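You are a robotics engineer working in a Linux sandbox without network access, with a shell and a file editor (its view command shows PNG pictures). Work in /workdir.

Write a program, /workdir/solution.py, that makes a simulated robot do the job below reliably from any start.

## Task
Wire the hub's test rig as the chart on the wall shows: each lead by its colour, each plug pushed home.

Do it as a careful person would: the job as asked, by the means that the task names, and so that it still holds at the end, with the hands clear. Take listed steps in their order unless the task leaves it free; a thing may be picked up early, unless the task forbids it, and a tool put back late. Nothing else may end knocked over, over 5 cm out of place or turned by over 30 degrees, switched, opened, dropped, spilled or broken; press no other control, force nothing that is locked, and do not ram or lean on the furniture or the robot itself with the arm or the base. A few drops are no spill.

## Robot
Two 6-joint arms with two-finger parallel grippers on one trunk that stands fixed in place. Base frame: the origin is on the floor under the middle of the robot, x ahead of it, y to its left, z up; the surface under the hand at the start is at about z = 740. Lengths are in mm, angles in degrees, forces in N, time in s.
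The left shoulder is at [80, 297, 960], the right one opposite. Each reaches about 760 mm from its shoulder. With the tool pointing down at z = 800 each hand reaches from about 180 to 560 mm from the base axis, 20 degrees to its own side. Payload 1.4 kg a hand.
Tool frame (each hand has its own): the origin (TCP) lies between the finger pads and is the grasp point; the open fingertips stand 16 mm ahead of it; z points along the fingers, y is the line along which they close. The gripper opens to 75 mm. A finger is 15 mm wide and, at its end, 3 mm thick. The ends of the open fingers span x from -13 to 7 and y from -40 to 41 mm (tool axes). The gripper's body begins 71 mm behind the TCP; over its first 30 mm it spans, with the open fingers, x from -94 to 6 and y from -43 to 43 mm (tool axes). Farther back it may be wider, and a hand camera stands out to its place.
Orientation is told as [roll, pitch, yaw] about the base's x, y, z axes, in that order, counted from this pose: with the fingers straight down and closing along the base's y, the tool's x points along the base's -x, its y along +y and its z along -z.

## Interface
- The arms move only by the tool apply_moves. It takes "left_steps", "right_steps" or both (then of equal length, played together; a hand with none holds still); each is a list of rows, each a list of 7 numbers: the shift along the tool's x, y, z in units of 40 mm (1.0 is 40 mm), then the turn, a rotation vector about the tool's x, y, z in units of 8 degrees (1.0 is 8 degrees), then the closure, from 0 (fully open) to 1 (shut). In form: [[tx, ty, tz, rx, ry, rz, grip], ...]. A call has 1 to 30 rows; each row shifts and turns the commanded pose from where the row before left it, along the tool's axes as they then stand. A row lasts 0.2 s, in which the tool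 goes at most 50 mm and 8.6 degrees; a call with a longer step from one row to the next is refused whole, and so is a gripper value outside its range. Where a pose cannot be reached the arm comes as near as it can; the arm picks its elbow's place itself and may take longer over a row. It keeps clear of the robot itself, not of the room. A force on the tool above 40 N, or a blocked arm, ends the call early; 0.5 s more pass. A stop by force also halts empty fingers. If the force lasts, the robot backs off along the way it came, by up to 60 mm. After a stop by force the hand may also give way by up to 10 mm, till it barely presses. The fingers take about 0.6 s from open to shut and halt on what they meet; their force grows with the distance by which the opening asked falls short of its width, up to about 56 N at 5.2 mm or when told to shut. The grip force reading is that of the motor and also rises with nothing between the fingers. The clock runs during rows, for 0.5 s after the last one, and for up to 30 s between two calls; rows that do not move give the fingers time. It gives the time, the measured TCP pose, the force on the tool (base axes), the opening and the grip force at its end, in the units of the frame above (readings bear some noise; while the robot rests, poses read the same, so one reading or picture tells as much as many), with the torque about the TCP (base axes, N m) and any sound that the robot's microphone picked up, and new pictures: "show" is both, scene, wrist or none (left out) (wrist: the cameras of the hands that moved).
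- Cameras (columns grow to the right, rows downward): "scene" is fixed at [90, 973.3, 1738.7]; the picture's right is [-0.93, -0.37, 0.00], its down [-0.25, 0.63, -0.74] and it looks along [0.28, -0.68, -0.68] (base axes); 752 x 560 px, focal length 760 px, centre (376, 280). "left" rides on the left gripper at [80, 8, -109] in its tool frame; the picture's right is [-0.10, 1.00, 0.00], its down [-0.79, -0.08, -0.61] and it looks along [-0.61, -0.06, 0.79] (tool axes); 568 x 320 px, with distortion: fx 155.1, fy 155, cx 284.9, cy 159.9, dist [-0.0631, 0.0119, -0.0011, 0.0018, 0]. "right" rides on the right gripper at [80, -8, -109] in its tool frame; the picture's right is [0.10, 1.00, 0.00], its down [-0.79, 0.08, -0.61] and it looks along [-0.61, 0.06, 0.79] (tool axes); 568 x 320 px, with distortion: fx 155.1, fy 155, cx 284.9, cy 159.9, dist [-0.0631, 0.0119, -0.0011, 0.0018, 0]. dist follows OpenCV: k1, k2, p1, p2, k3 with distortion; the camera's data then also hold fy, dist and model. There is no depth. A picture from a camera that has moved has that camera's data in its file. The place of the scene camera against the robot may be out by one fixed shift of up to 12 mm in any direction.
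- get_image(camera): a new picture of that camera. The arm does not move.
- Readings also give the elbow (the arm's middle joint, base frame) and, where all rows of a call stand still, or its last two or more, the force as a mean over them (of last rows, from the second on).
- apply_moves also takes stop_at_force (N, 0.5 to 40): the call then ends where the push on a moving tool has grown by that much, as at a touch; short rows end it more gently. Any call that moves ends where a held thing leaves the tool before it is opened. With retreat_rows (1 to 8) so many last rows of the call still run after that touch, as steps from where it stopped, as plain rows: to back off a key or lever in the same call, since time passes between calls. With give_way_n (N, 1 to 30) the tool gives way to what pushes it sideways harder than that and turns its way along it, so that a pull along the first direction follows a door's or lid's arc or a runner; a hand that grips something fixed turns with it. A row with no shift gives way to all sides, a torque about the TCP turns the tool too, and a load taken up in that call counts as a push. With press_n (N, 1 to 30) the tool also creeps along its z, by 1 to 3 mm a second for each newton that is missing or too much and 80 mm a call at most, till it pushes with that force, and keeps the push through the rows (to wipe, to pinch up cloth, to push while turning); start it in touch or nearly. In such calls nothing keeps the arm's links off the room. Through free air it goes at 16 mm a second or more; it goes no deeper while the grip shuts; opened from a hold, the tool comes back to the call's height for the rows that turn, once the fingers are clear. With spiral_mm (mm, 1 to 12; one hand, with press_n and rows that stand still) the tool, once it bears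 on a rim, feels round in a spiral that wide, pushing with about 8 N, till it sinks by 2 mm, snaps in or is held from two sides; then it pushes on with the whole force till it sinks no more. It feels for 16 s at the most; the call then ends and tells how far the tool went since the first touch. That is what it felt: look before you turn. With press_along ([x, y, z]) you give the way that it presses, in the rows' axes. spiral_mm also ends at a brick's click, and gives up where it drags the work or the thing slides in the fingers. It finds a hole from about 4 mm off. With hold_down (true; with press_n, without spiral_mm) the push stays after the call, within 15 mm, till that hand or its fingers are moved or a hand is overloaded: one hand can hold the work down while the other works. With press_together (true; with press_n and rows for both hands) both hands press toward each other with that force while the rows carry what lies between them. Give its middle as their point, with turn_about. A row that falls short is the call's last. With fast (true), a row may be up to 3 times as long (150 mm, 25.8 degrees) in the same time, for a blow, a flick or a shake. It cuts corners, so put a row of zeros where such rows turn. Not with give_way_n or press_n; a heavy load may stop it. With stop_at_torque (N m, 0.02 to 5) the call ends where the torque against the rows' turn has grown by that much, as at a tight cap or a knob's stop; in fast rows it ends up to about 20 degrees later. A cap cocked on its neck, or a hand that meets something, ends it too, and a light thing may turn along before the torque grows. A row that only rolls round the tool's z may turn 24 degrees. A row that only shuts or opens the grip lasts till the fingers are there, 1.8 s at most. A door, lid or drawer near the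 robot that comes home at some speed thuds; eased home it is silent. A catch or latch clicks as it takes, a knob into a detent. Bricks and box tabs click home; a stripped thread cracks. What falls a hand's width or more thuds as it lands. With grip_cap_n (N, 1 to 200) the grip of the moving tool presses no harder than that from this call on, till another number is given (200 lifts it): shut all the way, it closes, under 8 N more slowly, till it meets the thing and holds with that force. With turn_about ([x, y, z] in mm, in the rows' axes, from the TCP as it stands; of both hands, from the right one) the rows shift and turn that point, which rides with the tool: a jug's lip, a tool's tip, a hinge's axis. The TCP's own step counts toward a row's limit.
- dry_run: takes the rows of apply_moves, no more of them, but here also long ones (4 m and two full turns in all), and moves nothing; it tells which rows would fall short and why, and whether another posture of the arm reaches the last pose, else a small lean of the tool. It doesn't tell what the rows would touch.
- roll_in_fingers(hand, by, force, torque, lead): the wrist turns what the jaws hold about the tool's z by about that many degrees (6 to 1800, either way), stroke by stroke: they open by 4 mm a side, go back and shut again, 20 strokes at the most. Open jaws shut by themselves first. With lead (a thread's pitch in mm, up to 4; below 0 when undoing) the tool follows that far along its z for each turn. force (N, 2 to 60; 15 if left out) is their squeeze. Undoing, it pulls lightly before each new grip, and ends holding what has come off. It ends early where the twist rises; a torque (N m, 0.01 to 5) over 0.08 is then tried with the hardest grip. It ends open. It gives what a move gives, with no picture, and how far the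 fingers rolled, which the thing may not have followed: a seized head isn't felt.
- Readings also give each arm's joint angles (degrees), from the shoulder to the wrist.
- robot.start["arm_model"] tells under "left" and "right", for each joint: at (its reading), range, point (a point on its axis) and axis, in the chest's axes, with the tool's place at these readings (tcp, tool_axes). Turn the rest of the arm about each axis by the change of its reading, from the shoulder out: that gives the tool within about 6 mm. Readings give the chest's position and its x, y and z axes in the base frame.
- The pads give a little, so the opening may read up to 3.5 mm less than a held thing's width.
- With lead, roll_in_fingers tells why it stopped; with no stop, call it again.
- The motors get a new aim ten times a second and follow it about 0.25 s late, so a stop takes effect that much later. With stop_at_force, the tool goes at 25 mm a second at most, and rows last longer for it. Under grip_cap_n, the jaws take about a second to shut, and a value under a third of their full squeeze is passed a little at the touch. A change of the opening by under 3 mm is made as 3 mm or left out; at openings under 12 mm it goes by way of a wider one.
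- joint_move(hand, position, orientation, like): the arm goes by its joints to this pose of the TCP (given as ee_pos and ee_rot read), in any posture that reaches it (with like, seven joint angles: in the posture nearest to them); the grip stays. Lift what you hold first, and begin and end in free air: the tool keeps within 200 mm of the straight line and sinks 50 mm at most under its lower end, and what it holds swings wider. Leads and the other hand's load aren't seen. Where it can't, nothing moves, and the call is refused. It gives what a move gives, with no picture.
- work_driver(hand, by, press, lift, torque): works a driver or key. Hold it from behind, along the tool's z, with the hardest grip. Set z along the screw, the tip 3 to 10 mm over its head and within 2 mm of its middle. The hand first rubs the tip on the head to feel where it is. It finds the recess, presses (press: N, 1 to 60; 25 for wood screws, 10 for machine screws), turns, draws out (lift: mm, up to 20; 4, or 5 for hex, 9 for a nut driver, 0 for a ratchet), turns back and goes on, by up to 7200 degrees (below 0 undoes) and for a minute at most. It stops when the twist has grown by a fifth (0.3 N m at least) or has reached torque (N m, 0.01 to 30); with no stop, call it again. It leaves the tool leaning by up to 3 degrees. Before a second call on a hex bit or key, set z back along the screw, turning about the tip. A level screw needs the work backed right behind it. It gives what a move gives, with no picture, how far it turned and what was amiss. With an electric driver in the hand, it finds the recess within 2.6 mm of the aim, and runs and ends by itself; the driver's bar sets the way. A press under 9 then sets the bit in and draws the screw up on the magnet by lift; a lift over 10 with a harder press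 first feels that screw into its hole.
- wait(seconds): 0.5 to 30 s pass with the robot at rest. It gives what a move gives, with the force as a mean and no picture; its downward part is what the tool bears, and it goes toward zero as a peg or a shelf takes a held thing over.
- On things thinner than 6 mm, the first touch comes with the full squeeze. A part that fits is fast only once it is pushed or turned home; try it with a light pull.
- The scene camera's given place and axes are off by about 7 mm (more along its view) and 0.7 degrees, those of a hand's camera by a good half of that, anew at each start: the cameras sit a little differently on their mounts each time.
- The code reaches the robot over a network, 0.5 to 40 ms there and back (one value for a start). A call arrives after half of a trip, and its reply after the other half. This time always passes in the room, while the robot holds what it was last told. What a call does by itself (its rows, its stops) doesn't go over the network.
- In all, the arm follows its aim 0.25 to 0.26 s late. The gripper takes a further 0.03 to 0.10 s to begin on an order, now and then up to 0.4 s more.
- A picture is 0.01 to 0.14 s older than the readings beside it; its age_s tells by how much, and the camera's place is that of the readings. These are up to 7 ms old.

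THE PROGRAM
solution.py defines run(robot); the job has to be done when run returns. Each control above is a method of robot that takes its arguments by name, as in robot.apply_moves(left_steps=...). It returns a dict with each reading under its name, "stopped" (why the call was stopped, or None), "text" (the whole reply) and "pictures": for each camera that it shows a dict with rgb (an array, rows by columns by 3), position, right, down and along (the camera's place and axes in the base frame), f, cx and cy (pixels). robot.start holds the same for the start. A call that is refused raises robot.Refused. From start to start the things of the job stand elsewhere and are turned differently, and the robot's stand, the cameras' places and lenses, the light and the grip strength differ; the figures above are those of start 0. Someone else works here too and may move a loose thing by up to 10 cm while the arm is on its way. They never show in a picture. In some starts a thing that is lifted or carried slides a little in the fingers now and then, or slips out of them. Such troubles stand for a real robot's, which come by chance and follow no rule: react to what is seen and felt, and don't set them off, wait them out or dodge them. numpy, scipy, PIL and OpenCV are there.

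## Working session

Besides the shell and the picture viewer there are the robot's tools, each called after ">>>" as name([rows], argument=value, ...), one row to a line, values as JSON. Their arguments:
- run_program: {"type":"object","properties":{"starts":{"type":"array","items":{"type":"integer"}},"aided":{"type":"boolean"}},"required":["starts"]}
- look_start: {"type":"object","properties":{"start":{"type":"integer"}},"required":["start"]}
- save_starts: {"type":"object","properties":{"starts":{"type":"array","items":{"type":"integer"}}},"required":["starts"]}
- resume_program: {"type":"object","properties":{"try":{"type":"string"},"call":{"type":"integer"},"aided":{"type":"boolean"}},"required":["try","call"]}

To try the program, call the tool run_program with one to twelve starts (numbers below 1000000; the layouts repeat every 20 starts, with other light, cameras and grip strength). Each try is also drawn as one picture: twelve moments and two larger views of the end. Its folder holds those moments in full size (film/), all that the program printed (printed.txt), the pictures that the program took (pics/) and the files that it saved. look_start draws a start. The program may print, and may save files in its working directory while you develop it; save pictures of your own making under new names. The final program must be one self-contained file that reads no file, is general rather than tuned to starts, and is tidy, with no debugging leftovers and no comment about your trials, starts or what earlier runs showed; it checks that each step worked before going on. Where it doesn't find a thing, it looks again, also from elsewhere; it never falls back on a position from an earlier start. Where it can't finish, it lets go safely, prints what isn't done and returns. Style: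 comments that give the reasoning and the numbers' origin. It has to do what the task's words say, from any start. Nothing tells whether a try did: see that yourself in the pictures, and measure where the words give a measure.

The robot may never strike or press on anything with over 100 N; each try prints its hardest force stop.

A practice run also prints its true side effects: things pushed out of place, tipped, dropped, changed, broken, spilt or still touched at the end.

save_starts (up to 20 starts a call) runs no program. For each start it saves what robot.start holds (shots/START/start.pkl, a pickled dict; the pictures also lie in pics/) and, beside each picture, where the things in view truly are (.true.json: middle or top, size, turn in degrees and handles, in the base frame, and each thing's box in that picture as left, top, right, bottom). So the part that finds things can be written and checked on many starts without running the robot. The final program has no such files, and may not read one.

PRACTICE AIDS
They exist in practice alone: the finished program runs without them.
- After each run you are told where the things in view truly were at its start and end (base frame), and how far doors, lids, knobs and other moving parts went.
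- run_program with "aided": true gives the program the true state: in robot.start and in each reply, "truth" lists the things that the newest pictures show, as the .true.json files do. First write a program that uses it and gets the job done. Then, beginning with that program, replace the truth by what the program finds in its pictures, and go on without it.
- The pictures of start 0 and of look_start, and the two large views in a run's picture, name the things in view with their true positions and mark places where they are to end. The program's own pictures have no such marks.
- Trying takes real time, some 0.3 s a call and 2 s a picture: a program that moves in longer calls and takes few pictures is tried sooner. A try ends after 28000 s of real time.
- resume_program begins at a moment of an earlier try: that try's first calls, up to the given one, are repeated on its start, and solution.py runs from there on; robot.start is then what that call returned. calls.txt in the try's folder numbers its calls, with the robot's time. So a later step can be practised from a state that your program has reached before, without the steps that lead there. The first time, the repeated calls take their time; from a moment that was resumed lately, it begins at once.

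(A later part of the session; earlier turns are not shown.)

```bash
cd /workdir; sed -n 380,750p src/60_job.py
```

```text
        costs += np.maximum(intrusion(self.taken_room(loose.colour, True), loose.plug, places) + 10, 0) / 20
        costs += 2 * ramp(self.active.rig[0, 3] + places[:, 0], 320, 270)   # nearer the robot, no hand can take it
        return places, costs + self.crowding(loose.bench.clutter([loose]), loose, places, cord=0) / 2

    def landing_costs(self, grasp, plugs):
        """Places for the held lead's plug when the lead is laid down as it lay, with their costs for both plugs."""
        loose = grasp.loose
        middle = np.mean([mouth_of(name)[1, 3] for name in self.chart[loose.colour]])
        skew = np.degrees(np.angle(sum(np.exp(1j * np.radians(plug.place[2])) for plug in plugs)))
        places = grid(range(-70, -215, -10), middle + np.arange(-160, 161, 8), grasp.place[2] - skew * np.array([1, 0.5, 0]))
        room, clutter, costs = self.taken_room(loose.colour, True), loose.bench.clutter(plugs), 0
        for plug in plugs:
            its = moved(plug.place, grasp.place, places)
            costs += np.abs(its - [-110, middle, 0]) @ [1 / 300, 1 / 400, 1 / 200]
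            costs += np.clip(intrusion(room, plug.plug, its) + 15, 0, 40) / 30
            costs += self.crowding(clutter, plug, its, cord=1, uncrossed=False)
        return places, costs

    @staticmethod
    def crowding(clutter, loose, places, cord=1.5, uncrossed=True):
        """The cost of lying on other leads, beyond the plug's mate (which would twist the cord) or off the bench."""
        costs = 4 * mean_at(clutter, places, grid(range(-36, 9, 2), range(-18, 19, 2)))
        costs += cord * mean_at(clutter, places, grid(range(-100, -36, 3), range(-8, 9, 2)))
        if loose.mate and uncrossed:
            mate = loose.mate.place[1]
            costs += 1.5 * ramp((places[:, 1] - mate) * np.sign(loose.place[1] - mate), 26, 10)
        return costs + 99 * (np.abs(places[:, 1] + 353) > 378)   # the bench reaches from y = 46 to -752

    def best_place(self, hand, grasp, places, costs, roll, haste):
        """The cheapest place that the hand reaches, and the tool's pose there. `haste` is what a direct grasp is worth."""
        best, least = None, 50
        for k in np.argsort(costs):
            if costs[k] > least:
                break
            direct = lying_at(grasp.loose.plug, *places[k]) @ grasp_of(plug_for(grasp.loose.socket))
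            cost = costs[k] + haste * (not any(each.reaches(direct) for each in (self.left, self.right)))
            for lean in range(int(grasp.lean), -6, -15) if cost < least else []:
                goal = grasp.tool(places[k], lean, roll)
                if hand.reaches(goal, shift(z=22) @ goal) and is_clear(goal, 28, self.seated):
                    best, least = (places[k], goal), cost
                    break
        return best

    # --- doing

    def close_on(self, hand, grasp):
        """Come down and shut the fingers. Returns whether they hold what they were meant to."""
        loose, goal, by_body = grasp.loose, grasp.tool(grasp.place), grasp.station == BODY
        if by_body and (loose.askew or grasp.direct and self.failures[loose.socket] % 2):
            view = self.use(hand).take(goal, grasp.width + 9, grasp.height + 2, 4, grasp.askew())
        else:
            view = self.use(hand).take(goal, grasp.width + 12, grasp.height + loose.raised, 5 if by_body else 2.2)
        # The width between the fingers tells the plug's kind better than the pictures do. A cord reads under 4 mm.
        felt = [(socket, plug) for socket in [loose.socket] + self.empty_sockets(loose.colour)
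                for plug in postures(socket) if by_body and view and hand.holds(plug)]
        log('shut', view is not None, hand.gap(), view and view.tool[2, 3] - goal[2, 3])   #DBG
        if felt:
            loose.socket, loose.plug = felt[0]
            grasp.held = held_at(view, shift(*view.dragged) @ lying_at(loose.plug, *loose.place))
            grasp.direct &= view.tool[2, 3] - goal[2, 3] < 2.2 and loose.plug is plug_for(loose.socket)
            return True
        self.tried.append(grasp.point)
        if by_body and view and hand.gap() < 3:
            self.phantoms.append(loose.place)
        if by_body or not view or hand.gap() > 4:
            hand.let_go(max(grasp.width, hand.gap()))
            return False
        return True

    def pick_up(self, loose, direct):
        """Take hold of a plug and slide it out from under other leads. Returns the hand and its grasp, or None."""
        loose.examine()
        hand, grasp = self.choose_grasp(loose, direct) or (None, None)
        if not grasp:
            log('NO GRASP')   #DBG
            self.phantoms.append(loose.place)
            return None
        log('GRASP', hand.side, (grasp.station, grasp.lean, grasp.reverse), grasp.cost, 'askew' * loose.askew)   #DBG
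        if not self.close_on(hand, grasp):
            return None
        place = behind(loose.place, self.overlap(loose) if grasp.station == BODY else 0)
        front = max(behind(place, -10)[0], grasp.point[0] + place[0] - loose.place[0])
        hand.move(shift(min(0, -46 - front), 0, 6) @ grasp.tool(place), step=20)   # seated plugs reach to x = -38
        return hand, grasp

    def overlap(self, loose):
        """How far a plug has to slide back before it is lifted, lest its front take another cord along."""
        cords = self.hanging_cords(loose.colour)
        if mean_at(cords, loose.place, grid(range(-52, -30, 3), (-10, 10)))[0] > 0.4:   # the fingers would catch one
            return 0
        front = grid(range(-8, 14, 2), range(-14, 15, 2))
        lying, hanging = (mean_at(each, loose.place, front)[0] for each in (loose.bench.clutter([loose]), cords))
        return 22 if lying > 0.08 or hanging > 0.4 else 0

    def set_aside(self, hand, grasp, places, costs, lifted=False, haste=0.7):
        """Lay the held plug down in the best of these places; one that lay on its side is rolled over."""
        loose, rolls, room = grasp.loose, (0,), self.taken_room(grasp.loose.colour)
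        if grasp.station == BODY and loose.plug is not plug_for(loose.socket):
            self.on_side[loose.socket] += 1
            roll = ROLL * (-1) ** self.on_side[loose.socket]   # which way the cord lets it lie flat is not known
            if self.on_side[loose.socket] > 1 and self.seated.intersection(self.chart[loose.colour]):
                roll, lifted = self.wring(hand, grasp), True
            rolls = (roll, 0.7 * roll, -roll, 0)
        elif grasp.station != BODY and (grasp.station < -62 or intrusion(room, loose.plug, grasp.place)[0] > 5):
            (places, costs), haste = self.drawing_costs(grasp), 0.2
        found = next(filter(None, (self.best_place(hand, grasp, places, costs, roll, haste) for roll in rolls)), None)
        place, goal = found or (grasp.place, grasp.tool(grasp.place))
        # Sliding keeps the lead flat and draws it out from under others, but the fingers must not meet any.
        way = np.linspace(grasp.point, np.r_[carry(goal, [0, 0, 16])[:2], grasp.point[2]], 12)
        low = not lifted and View.sample(room, on_map(way, grid([0], [-9, 9]))).max() < 0
        log('ASIDE', place, low, found is not None)   #DBG
        hand.lay_down(goal, low)
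        self.staged.append(place)
        self.on_top += [] if low or grasp.station != BODY else [place]
        self.expected[loose.colour] = [place] + ([loose.mate.place] if loose.mate else [])

    def wring(self, hand, grasp):
        """Draw the held plug sideways from its seated mate till the cord is taut, and roll it there. Returns the roll.

        That undoes a twist which has set in the cord; slack, the cord would only stand up in a loop.
        """
        colour, side = grasp.loose.colour, 1 if hand is self.left else -1
        (mate,) = self.seated.intersection(self.chart[colour])
        end = mouth_of(mate)[1, 3] + side * (cord_length(self.chart[colour]) + 30)   # the soft arm pulls with some 2 N there
        way = [(-140, (end + grasp.place[1]) / 2, 40, 30), (-90, end - side * 50, 85, 30), (-80, end, 90, 10)]
        hand.move(shift(z=30) @ hand.tool(hand.bound_for), step=30)
        for x, y, yaw, step in way + way[::-1]:
            goals = (pose(euler(-side * share * ROLL, 0, side * yaw), (x, y, 20)) @ inverse(grasp.held)
                     for share in (1, 0.8, 0.6, 0.3, 0))
            hand.move(*itertools.islice(filter(hand.reaches, goals), 1), step=step)
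            hand.go()
            log('taut', (hand.command - hand.told())[:3, 3], hand.gap())   #DBG
        return -side * ROLL

    def open_out(self, hand, grasp):
        """Carry a lead's first plug sideways to its socket: that opens its U and leaves the mate well before the rig.

        Rising on the way keeps the U from standing up. Near a seated cord the
        plug has to rise over that first, and it hangs the higher the nearer the rig.
        """
        loose, here = grasp.loose, hand.tool(hand.bound_for)
        place, end = place_of(here @ grasp.held), mouth_of(loose.socket)[1, 3]
        x, y = min(place[0], -56), place[1] + np.clip(end - place[1], -55, 55)
        if intrusion(self.taken_room(loose.colour), loose.plug, np.linspace(place, [x, y, place[2]], 6)).max() > -12:
            hand.move(shift(z=np.interp(place[0], (-160, -80), (18, 57))) @ here, step=30)
            hand.pause()
        way = [pose(euler(yaw=place[2] / 2), (x, y, 20)), shift(x, end, 22)]
        hand.move(*[T @ inverse(grasp.held) for T in way], step=30)

    def deliver(self, hand, grasp):
        """Carry the held plug to its socket and push it home, or else lay it down again."""
        loose, mate, mouth = grasp.loose, grasp.loose.mate, mouth_of(grasp.loose.socket)
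        y, end = loose.place[1], mouth[1, 3]
        log('TRY', loose.socket.replace(' ', '_'), SOCKETS[loose.socket][1], 0)   #DBG
        if mate:
            self.open_out(hand, grasp)
        if hand.bring(loose.plug, grasp.held, mouth):
            home = hand.plug_in(loose.plug, grasp.held, mouth)
            log('DONE' if home else 'FAILED', loose.socket, len(self.seated) + 1, hand.reading['time'] if home else hand.gap())   #DBG
            if home or not hand.withdraw():   # one that sticks half way is left to the inspection
                hand.let_go(loose.plug.body[1])
                self.seated.add(loose.socket)
                dragged = mate.place + [0, 0.1 * (end - y), 0] if mate else loose.place
                self.expected[loose.colour] = [dragged for _ in self.empty_sockets(loose.colour)]
                return
            loose.place = np.array([-80, end, 0])
        else: log('FAILED', 'caught', hand.gap())   #DBG
        self.failures[loose.socket] += 1
        if hand.gap() < 2:   # it has slipped out somewhere on the way
            self.expected[loose.colour][0] = np.array([-80, (y + end) / 2, 0])
        else:
            self.set_aside(hand, grasp, *self.staging_costs(hand, loose), lifted=True)

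    def make_room(self, colour):
        """Move the later leads' plugs out of where this lead's cord is going to hang. Returns whether any was there."""
        def depth(places):
            return intrusion(self.bights[colour], PLUGS["round"], places).max()

        if colour == "orange":   # there is no room beside that one, so what lies under it is lifted out afterwards
            return False
        moves = self.shifted.total()
        for other in list(LEADS)[:list(LEADS).index(colour):-1]:
            while self.expected[other] and self.shifted[colour, other] < 4:
                allowed = 3 + 5 * self.shifted[colour, other]   # a cord draws its plug back a little after each move
                if depth(self.expected[other]) < allowed:
                    break
                self.shifted[colour, other] += 1
                plugs = self.sight(other, lambda loose: depth(loose.place))
                plugs = [loose for loose in plugs if depth(loose.place) > allowed]
                if not plugs:
                    self.shifted[colour, other] += 1
                    break
                plans = [(loose, *self.waiting_costs(loose, both=len(plugs) > 1)) for loose in plugs]
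                loose, places, costs = min(plans, key=lambda plan: plan[2].min())
                log('ROOM', colour, depth(loose.place), places[costs.argmin()], costs.min(), loose.place)   #DBG
                taken = self.pick_up(loose, direct=False)
                if taken:
                    self.set_aside(*taken, places, costs, haste=0.3)
        return self.shifted.total() > moves

    def take_seated(self, socket, farther_back=0.0):
        """Take a plug where it sits in its socket. Returns the hand, and the plug's pose in it or None."""
        plug, mouth = plug_for(socket), mouth_of(socket)
        hand = self.use(self.hand_for(socket, place_of(mouth)))
        view = hand.take(shift(-farther_back, 0, 1) @ mouth @ grasp_of(plug), plug.body[1] + 9, plug.body[2])
        if view and hand.gap() < 3:
            self.strike_off(socket)
        return hand, held_at(view, mouth) if view and hand.holds(plug) else None

    def pull_through(self, colour):
        """Free a lead whose second plug is lost or caught: unplug the first and lift it till the whole lead hangs clear.

        The second is then let down behind the bights, on top of all, and the first goes back in.
        """
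        (socket,), (other,) = self.seated.intersection(self.chart[colour]), self.empty_sockets(colour)
        hand, held = self.take_seated(socket)
        y = mouth_of(socket)[1, 3]
        log('PULL', socket, held is not None, hand.gap())   #DBG
        if held is None or not hand.withdraw():
            hand.let_go(plug_for(socket).body[1])
            return
        self.seated.remove(socket)
        back = max(-155, 375 - hand.rig[0, 3])   # it lands up to 100 mm behind the hand, and has to be within reach
        there = np.clip(y + 100 * np.sign(mouth_of(other)[1, 3] - y), -680, -40)
        hand.move(leaning([-70, y, 60], LEAN), leaning([-120, y, 150], LEAN), step=25)
        hand.hoist(leaning([back, there, 0], LEAN), cord_length(self.chart[colour]) + 10)
        hand.move(leaning([back - 15, y, 130], LEAN), step=25)
        loose = Loose(colour, socket, np.array([back - 35, there, 0]), [], Bench())
        grasp = Grasp(loose, behind(loose.place, -BODY), BODY, LEAN, False)
        grasp.held = held
        self.deliver(hand, grasp)

    def is_buried(self, loose):
        """Whether a plug lies under a seated cord's bight."""
        return (intrusion(self.taken_room(loose.colour), loose.plug, loose.place)[0] > 8
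                and not any(apart(loose.place, place) < 45 for place in self.on_top))

    def lift_out(self, plugs):
        """Take a loose lead by the middle of its cord, lift it clear of what lies over it and lay it down in the open."""
        hand, colour = self.active, plugs[0].colour
        for _ in range(2):
            self.follow_cords(hand, plugs)
            grasps = [self.best_grasp(hand, loose, direct=False, lifting=True) for loose in plugs]
            grasp = min(filter(None, grasps), key=lambda grasp: grasp.cost, default=None)
            if grasp and grasp.cost < 1.2:
                break
        log('LIFT', grasp and (grasp.station, grasp.lean, grasp.reverse, grasp.cost, grasp.point), [len(p.cord) for p in plugs])   #DBG
        if not grasp or not self.close_on(hand, grasp):
            return False
        found = self.best_place(hand, grasp, *self.landing_costs(grasp, plugs), roll=0, haste=0.2)
        place, goal = found or (grasp.place, grasp.tool(grasp.place))
        self.expected[colour] = [moved(loose.place, grasp.place, place)[0] for loose in plugs]
        log('LAND', self.expected[colour], goal[:3, 3])   #DBG
        # The plugs hang nearly under the hand, which draws back as it comes down, so that they point at the rig.
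        hand.hoist(shift(min(place[0] - 20, -90) - goal[0, 3]) @ goal, cord_length(self.chart[colour]) + 30 + grasp.station)
        hand.lay_down(goal)
        self.on_top += self.expected[colour]
        return True

    def wire(self, colour):
        """Plug a lead in. Each step puts a plug into its socket, or at least where it can be taken better.

        A cord keeps its U shape, so a plug drags its mate along. The one that
        has farthest to go outwards goes first: that opens the U, where moving
        inwards would wind it into a loop.
        """
        def urgency(loose):
            outwards = (mouth_of(loose.socket)[1, 3] - loose.place[1]) * (1 if loose.socket == self.chart[colour][0] else -1)
            outwards += 60 * (loose.socket == "supply 12 V")   # its mate then swings away from the grey bight, not under it
            return outwards if effort < PATIENCE else -outwards

        effort, lifts = 0, 0
        most_lifts = 3 if plug_for(self.chart[colour][0]).round else 1   # each may twist the cord and turn a flat plug over
        self.on_top, self.staged = [], []
        for _ in range(16):
            empty = self.empty_sockets(colour)
            if not empty or self.active.reading["time"] > TIME_LIMIT:
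                return
            self.firm.clear()
            if len(empty) == 1 and colour in FORCE: FORCE.remove(colour); effort = 99   #DBG
            if effort >= PATIENCE and len(empty) == 1:
                self.pull_through(colour)
                effort = 0
                continue
            self.make_room(colour)
            plugs = self.sight(colour, urgency)
            if self.make_room(colour):   # for what that look has shown
                continue
            if not plugs and len(empty) == 2:
                return
            if len(empty) == 2 and (lifts < most_lifts and any(map(self.is_buried, plugs)) or effort > 3 + 4 * lifts):
                lifts += 1
                if self.lift_out(plugs):
                    continue
            effort += 1 if plugs else PATIENCE
            taken = plugs and self.pick_up(plugs[0], direct=True)
            if taken:
                hand, grasp = taken
                if grasp.direct and hand.reaches(shift(3) @ mouth_of(plugs[0].socket) @ grasp_of(plugs[0].plug)):
                    self.deliver(hand, grasp)
                    effort = 0 if plugs[0].socket in self.seated else effort + 1
                else:
                    self.set_aside(hand, grasp, *self.staging_costs(hand, plugs[0]))

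    def press_again(self, socket):
        """Push a seated plug once more: work beside it may have drawn it out by a few millimetres, which hardly shows."""
        plug, mouth = plug_for(socket), mouth_of(socket)
        self.left.heard = self.right.heard = ""
        hand, held = self.take_seated(socket, 3)   # so the fingers clear the box even if it is far from home
        if held is not None:
            start = hand.tool()[0, 3]
            snapped = hand.push_home(plug, held, mouth, PUSHES[:1])
            log('AGAIN', socket, snapped, hand.tool()[0, 3] - start)   #DBG
            if not snapped and hand.tool()[0, 3] > start + 1.5:   # one that is home gives by 0.3 mm; this may have jammed
                hand.push_home(plug, held, mouth)
            self.firm.add(socket)
        else: log('AGAIN', socket, 'MISSED', hand.gap())   #DBG
        hand.let_go(plug.body[1])
        hand.go()
        if "pop" in hand.heard.split("snap")[-1]:   # some plug's catch has let go
            self.firm.clear()

    def work(self):
        if not (self.find_rig() and self.survey()):
            print("Not done: no lead is wired, as the rig or its chart could not be made out.")
            return
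        self.bights = {colour: bight(sockets) for colour, sockets in self.chart.items()}
        for _ in range(8):
            for colour in LEADS:
                if ONLY and colour not in ONLY: continue   #DBG
                self.wire(colour)
            if ONLY: return self.inspect()   #DBG
            self.inspect()
            if len(self.seated) == len(SOCKETS):
                if self.firm == self.seated:
                    return
                for socket in SOCKETS if self.active is self.left else reversed(SOCKETS):
                    if socket not in self.firm:
                        self.press_again(socket)
            if self.active.reading["time"] > TIME_LIMIT:
                return

    def finish(self):
        self.active.grip(max(self.active.opening, self.active.gap() + 10))
        self.park(self.active)
        for colour, sockets in (self.chart or {}).items():
            for socket in sockets:
                if socket not in self.seated:
                    print("Not done: the %s lead is not in %s." % (colour, socket))
                elif socket not in self.firm:
                    print("Not checked: the %s lead is in %s, but may not be right home." % (colour, socket))


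TIME_LIMIT = 1400   #DBG
ONLY = []   #DBG
FORCE = []   #DBG


def run(robot):
    robot = record(robot)   #DBG
    FORCE.extend({}.get(layout(robot), []))   #DBG
    job = Job(robot)
    try:
        job.work()
    except Exception:   #DBG
        import traceback; log(traceback.format_exc()); print(traceback.format_exc()[-300:])   #DBG
    finally:
        log('END', len(job.seated), job.active.reading['time'])   #DBG
        if len(job.seated) < 16: job.firm = set(SOCKETS)   #DBG
        job.seated |= set(SOCKETS) if len(job.seated) < 12 else set()   #DBG
        job.finish()
```

```bash
cd /workdir; cat dev/dbg.py; cat dev/data.py; ls dev runs | head -150
```

```text
import pickle, numpy as np, time
np.set_printoptions(precision=2,suppress=True,linewidth=200)
R=None; out=None
def fmt(x):
    if isinstance(x,(float,np.floating)): return '%.2f'%x
    if isinstance(x,(list,tuple)): return '('+' '.join(map(fmt,x))+')'
    return str(x)
def log(*a):
    if out: print(R.n,*map(fmt,a),file=out,flush=True)
def odd(r): return [l for l in r['text'].split('\n') if not l.startswith(('left_','right_','chest','time','left j','right j','stops so'))]
def dump(x): pickle.dump(x,R.f); R.f.flush()
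def note(a,v,tag):
    dump(dict(n=R.n,tag=tag,side=a.side,T=v.T,tool=v.tool,fixed=v.fixed,marks=getattr(v,'landmarks',0),state=a.state.copy(),gap=v.gap,mount=a.mount(),rig=a.rig_pose(),q=a.angles(),truth=R.truth))
def truth(word):
    return [(t['name'].split()[1],t['centre'],t['yaw']+90,t.get('tilt')) for t in (R.truth or []) if word in t['name'] and 'plug' in t['name']]
class Recorder:
    def __init__(s,robot):
        s._r=robot; s.start=robot.start; s.Refused=robot.Refused; s.n=0; s.truth=robot.start.get('truth'); s.f=open('notes.pkl','wb')
    def __getattr__(s,name):
        def f(**kw):
            s.n+=1; r=getattr(s._r,name)(**kw)
            if r.get('truth'): s.truth=r['truth']
            if r.get('heard'): log('SOUND',name,repr(r['heard']))
            return r
        return f
def record(robot):
    global R,out
    R=Recorder(robot); out=open('out.txt','w'); return R
def layout(robot):
    key=lambda s: np.r_[s['left_ee_pos'],s['right_ee_pos']]
    d=[np.linalg.norm(key(pickle.load(open(f'/workdir/shots/{k}/start.pkl','rb')))-key(robot.start)) for k in range(20)]
    log('layout',int(np.argmin(d)),min(d)); return int(np.argmin(d))
import sys,pickle,json,glob,os; sys.path.insert(0,'/workdir/dev')
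import numpy as np, cv2
import core as C
np.set_printoptions(precision=2,suppress=True,linewidth=190)
def notes(run):
    f=open(f'/workdir/runs/{run}/notes.pkl','rb'); out=[]
    try:
        while True: out.append(pickle.load(f))
    except (EOFError,pickle.UnpicklingError): pass
    return out
def files(run): return sorted((f for f in glob.glob(f'/workdir/runs/{run}/pics/*.png') if 'scene' not in f and int(os.path.basename(f).split('_')[0])>0),key=lambda f:int(os.path.basename(f).split('_')[0]))
def views(run,tags=None,lo=0,hi=1e9):
    N=notes(run); Fs=files(run); out=[]
    for k,f in zip(N,Fs):
        if (tags is None or k['tag'] in tags) and lo<=k['n']<=hi:
            p=json.load(open(f[:-3]+'json')); p['rgb']=cv2.imread(f)[...,::-1]
            v=C.View(p); v.__dict__.update(k); out.append(v)
    return out
def save(name,rgb): cv2.imwrite('/workdir/dev/'+name+'.png',np.clip(rgb,0,255).astype(np.uint8)[...,::-1])
def crop(v,P,w=84,h=56,sc=3.4,img=None):
    u=v.project(P); return cv2.resize(cv2.getRectSubPix(v.rgb if img is None else img,(w,h),tuple(map(float,u)))[::-1,::-1],None,fx=sc,fy=sc,interpolation=cv2.INTER_CUBIC)
def grid(ims,cols):
    ims=list(ims)
    while len(ims)%cols: ims.append(0*ims[0])
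    return np.vstack([np.hstack(ims[i:i+cols]) for i in range(0,len(ims),cols)])
def label(im,t):
    im=np.ascontiguousarray(np.clip(im,0,255).astype(np.uint8)); cv2.putText(im,t,(3,12),0,0.42,(255,255,0),1); return im
C.CHART={"red": ("hub 1", "tester C"), "green": ("hub 2", "tester A"),"purple": ("hub 4", "tester B"), "blue": ("hub 3", "tester D"),"orange": ("network LAN", "computer LAN"), "grey": ("computer USB", "hub HOST"),"white": ("supply 5 V", "hub 5 V"), "black": ("computer 12 V", "supply 12 V")}
dev:
__pycache__
a.png
b.png
ba.pkl
ba.py
build.sh
chart.pkl
chart.py
chart2.py
chart3.py
chart4.py
chart5.py
chartM.pkl
core.py
data.py
dbg.py
disc.py
dist.py
drv.py
entry.pkl
entry.py
exp.py
far.py
fitf.py
fitp.py
fitw.py
free.py
full.py
geo.py
gm.py
inh.py
insp.py
maps.pkl
maps.py
meas.py
mock.py
mock2.py
mont.py
mos.py
multi.py
pitch.py
plugs.py
pulls.py
pushes.py
reach.py
reach2.py
reach3.py
rec.py
res_tail.py
sc0.png
sc12.png
sc16.png
sc4.png
sc8.png
seg.py
show.py
sid.py
sid2.py
smoke.py
story.py
sv_tail.py
t.py
t1.py
t2.py
tex.png
tex2.pkl
tries.py
when.py

runs:
002_start17
003_start17
004_start17
004_start37
004_start57
005_start17
006_start0
006_start11
006_start16
006_start2
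006_start6
006_start9
007_start10
008_start10
009_start0
010_start0
011_start0
012_start0
013_start0
014_start1
014_start11
014_start13
014_start16
014_start3
014_start4
014_start5
014_start7
015_start1
015_start3
015_start4
015_start7
016_start1
016_start3
016_start4
016_start7
017_start1
017_start4
017_start7
018_start0
018_start1
018_start11
018_start13
018_start16
018_start2
018_start3
018_start4
018_start5
018_start6
018_start7
018_start9
019_start1
019_start10
019_start12
019_start14
019_start15
019_start17
019_start18
019_start19
019_start3
019_start4
019_start5
019_start8
020_start0
020_start11
020_start13
020_start16
020_start17
020_start18
020_start19
020_start2
020_start6
020_start7
020_start8
020_start9
021_start0
021_start11
021_start13
021_start16
021_start17
```

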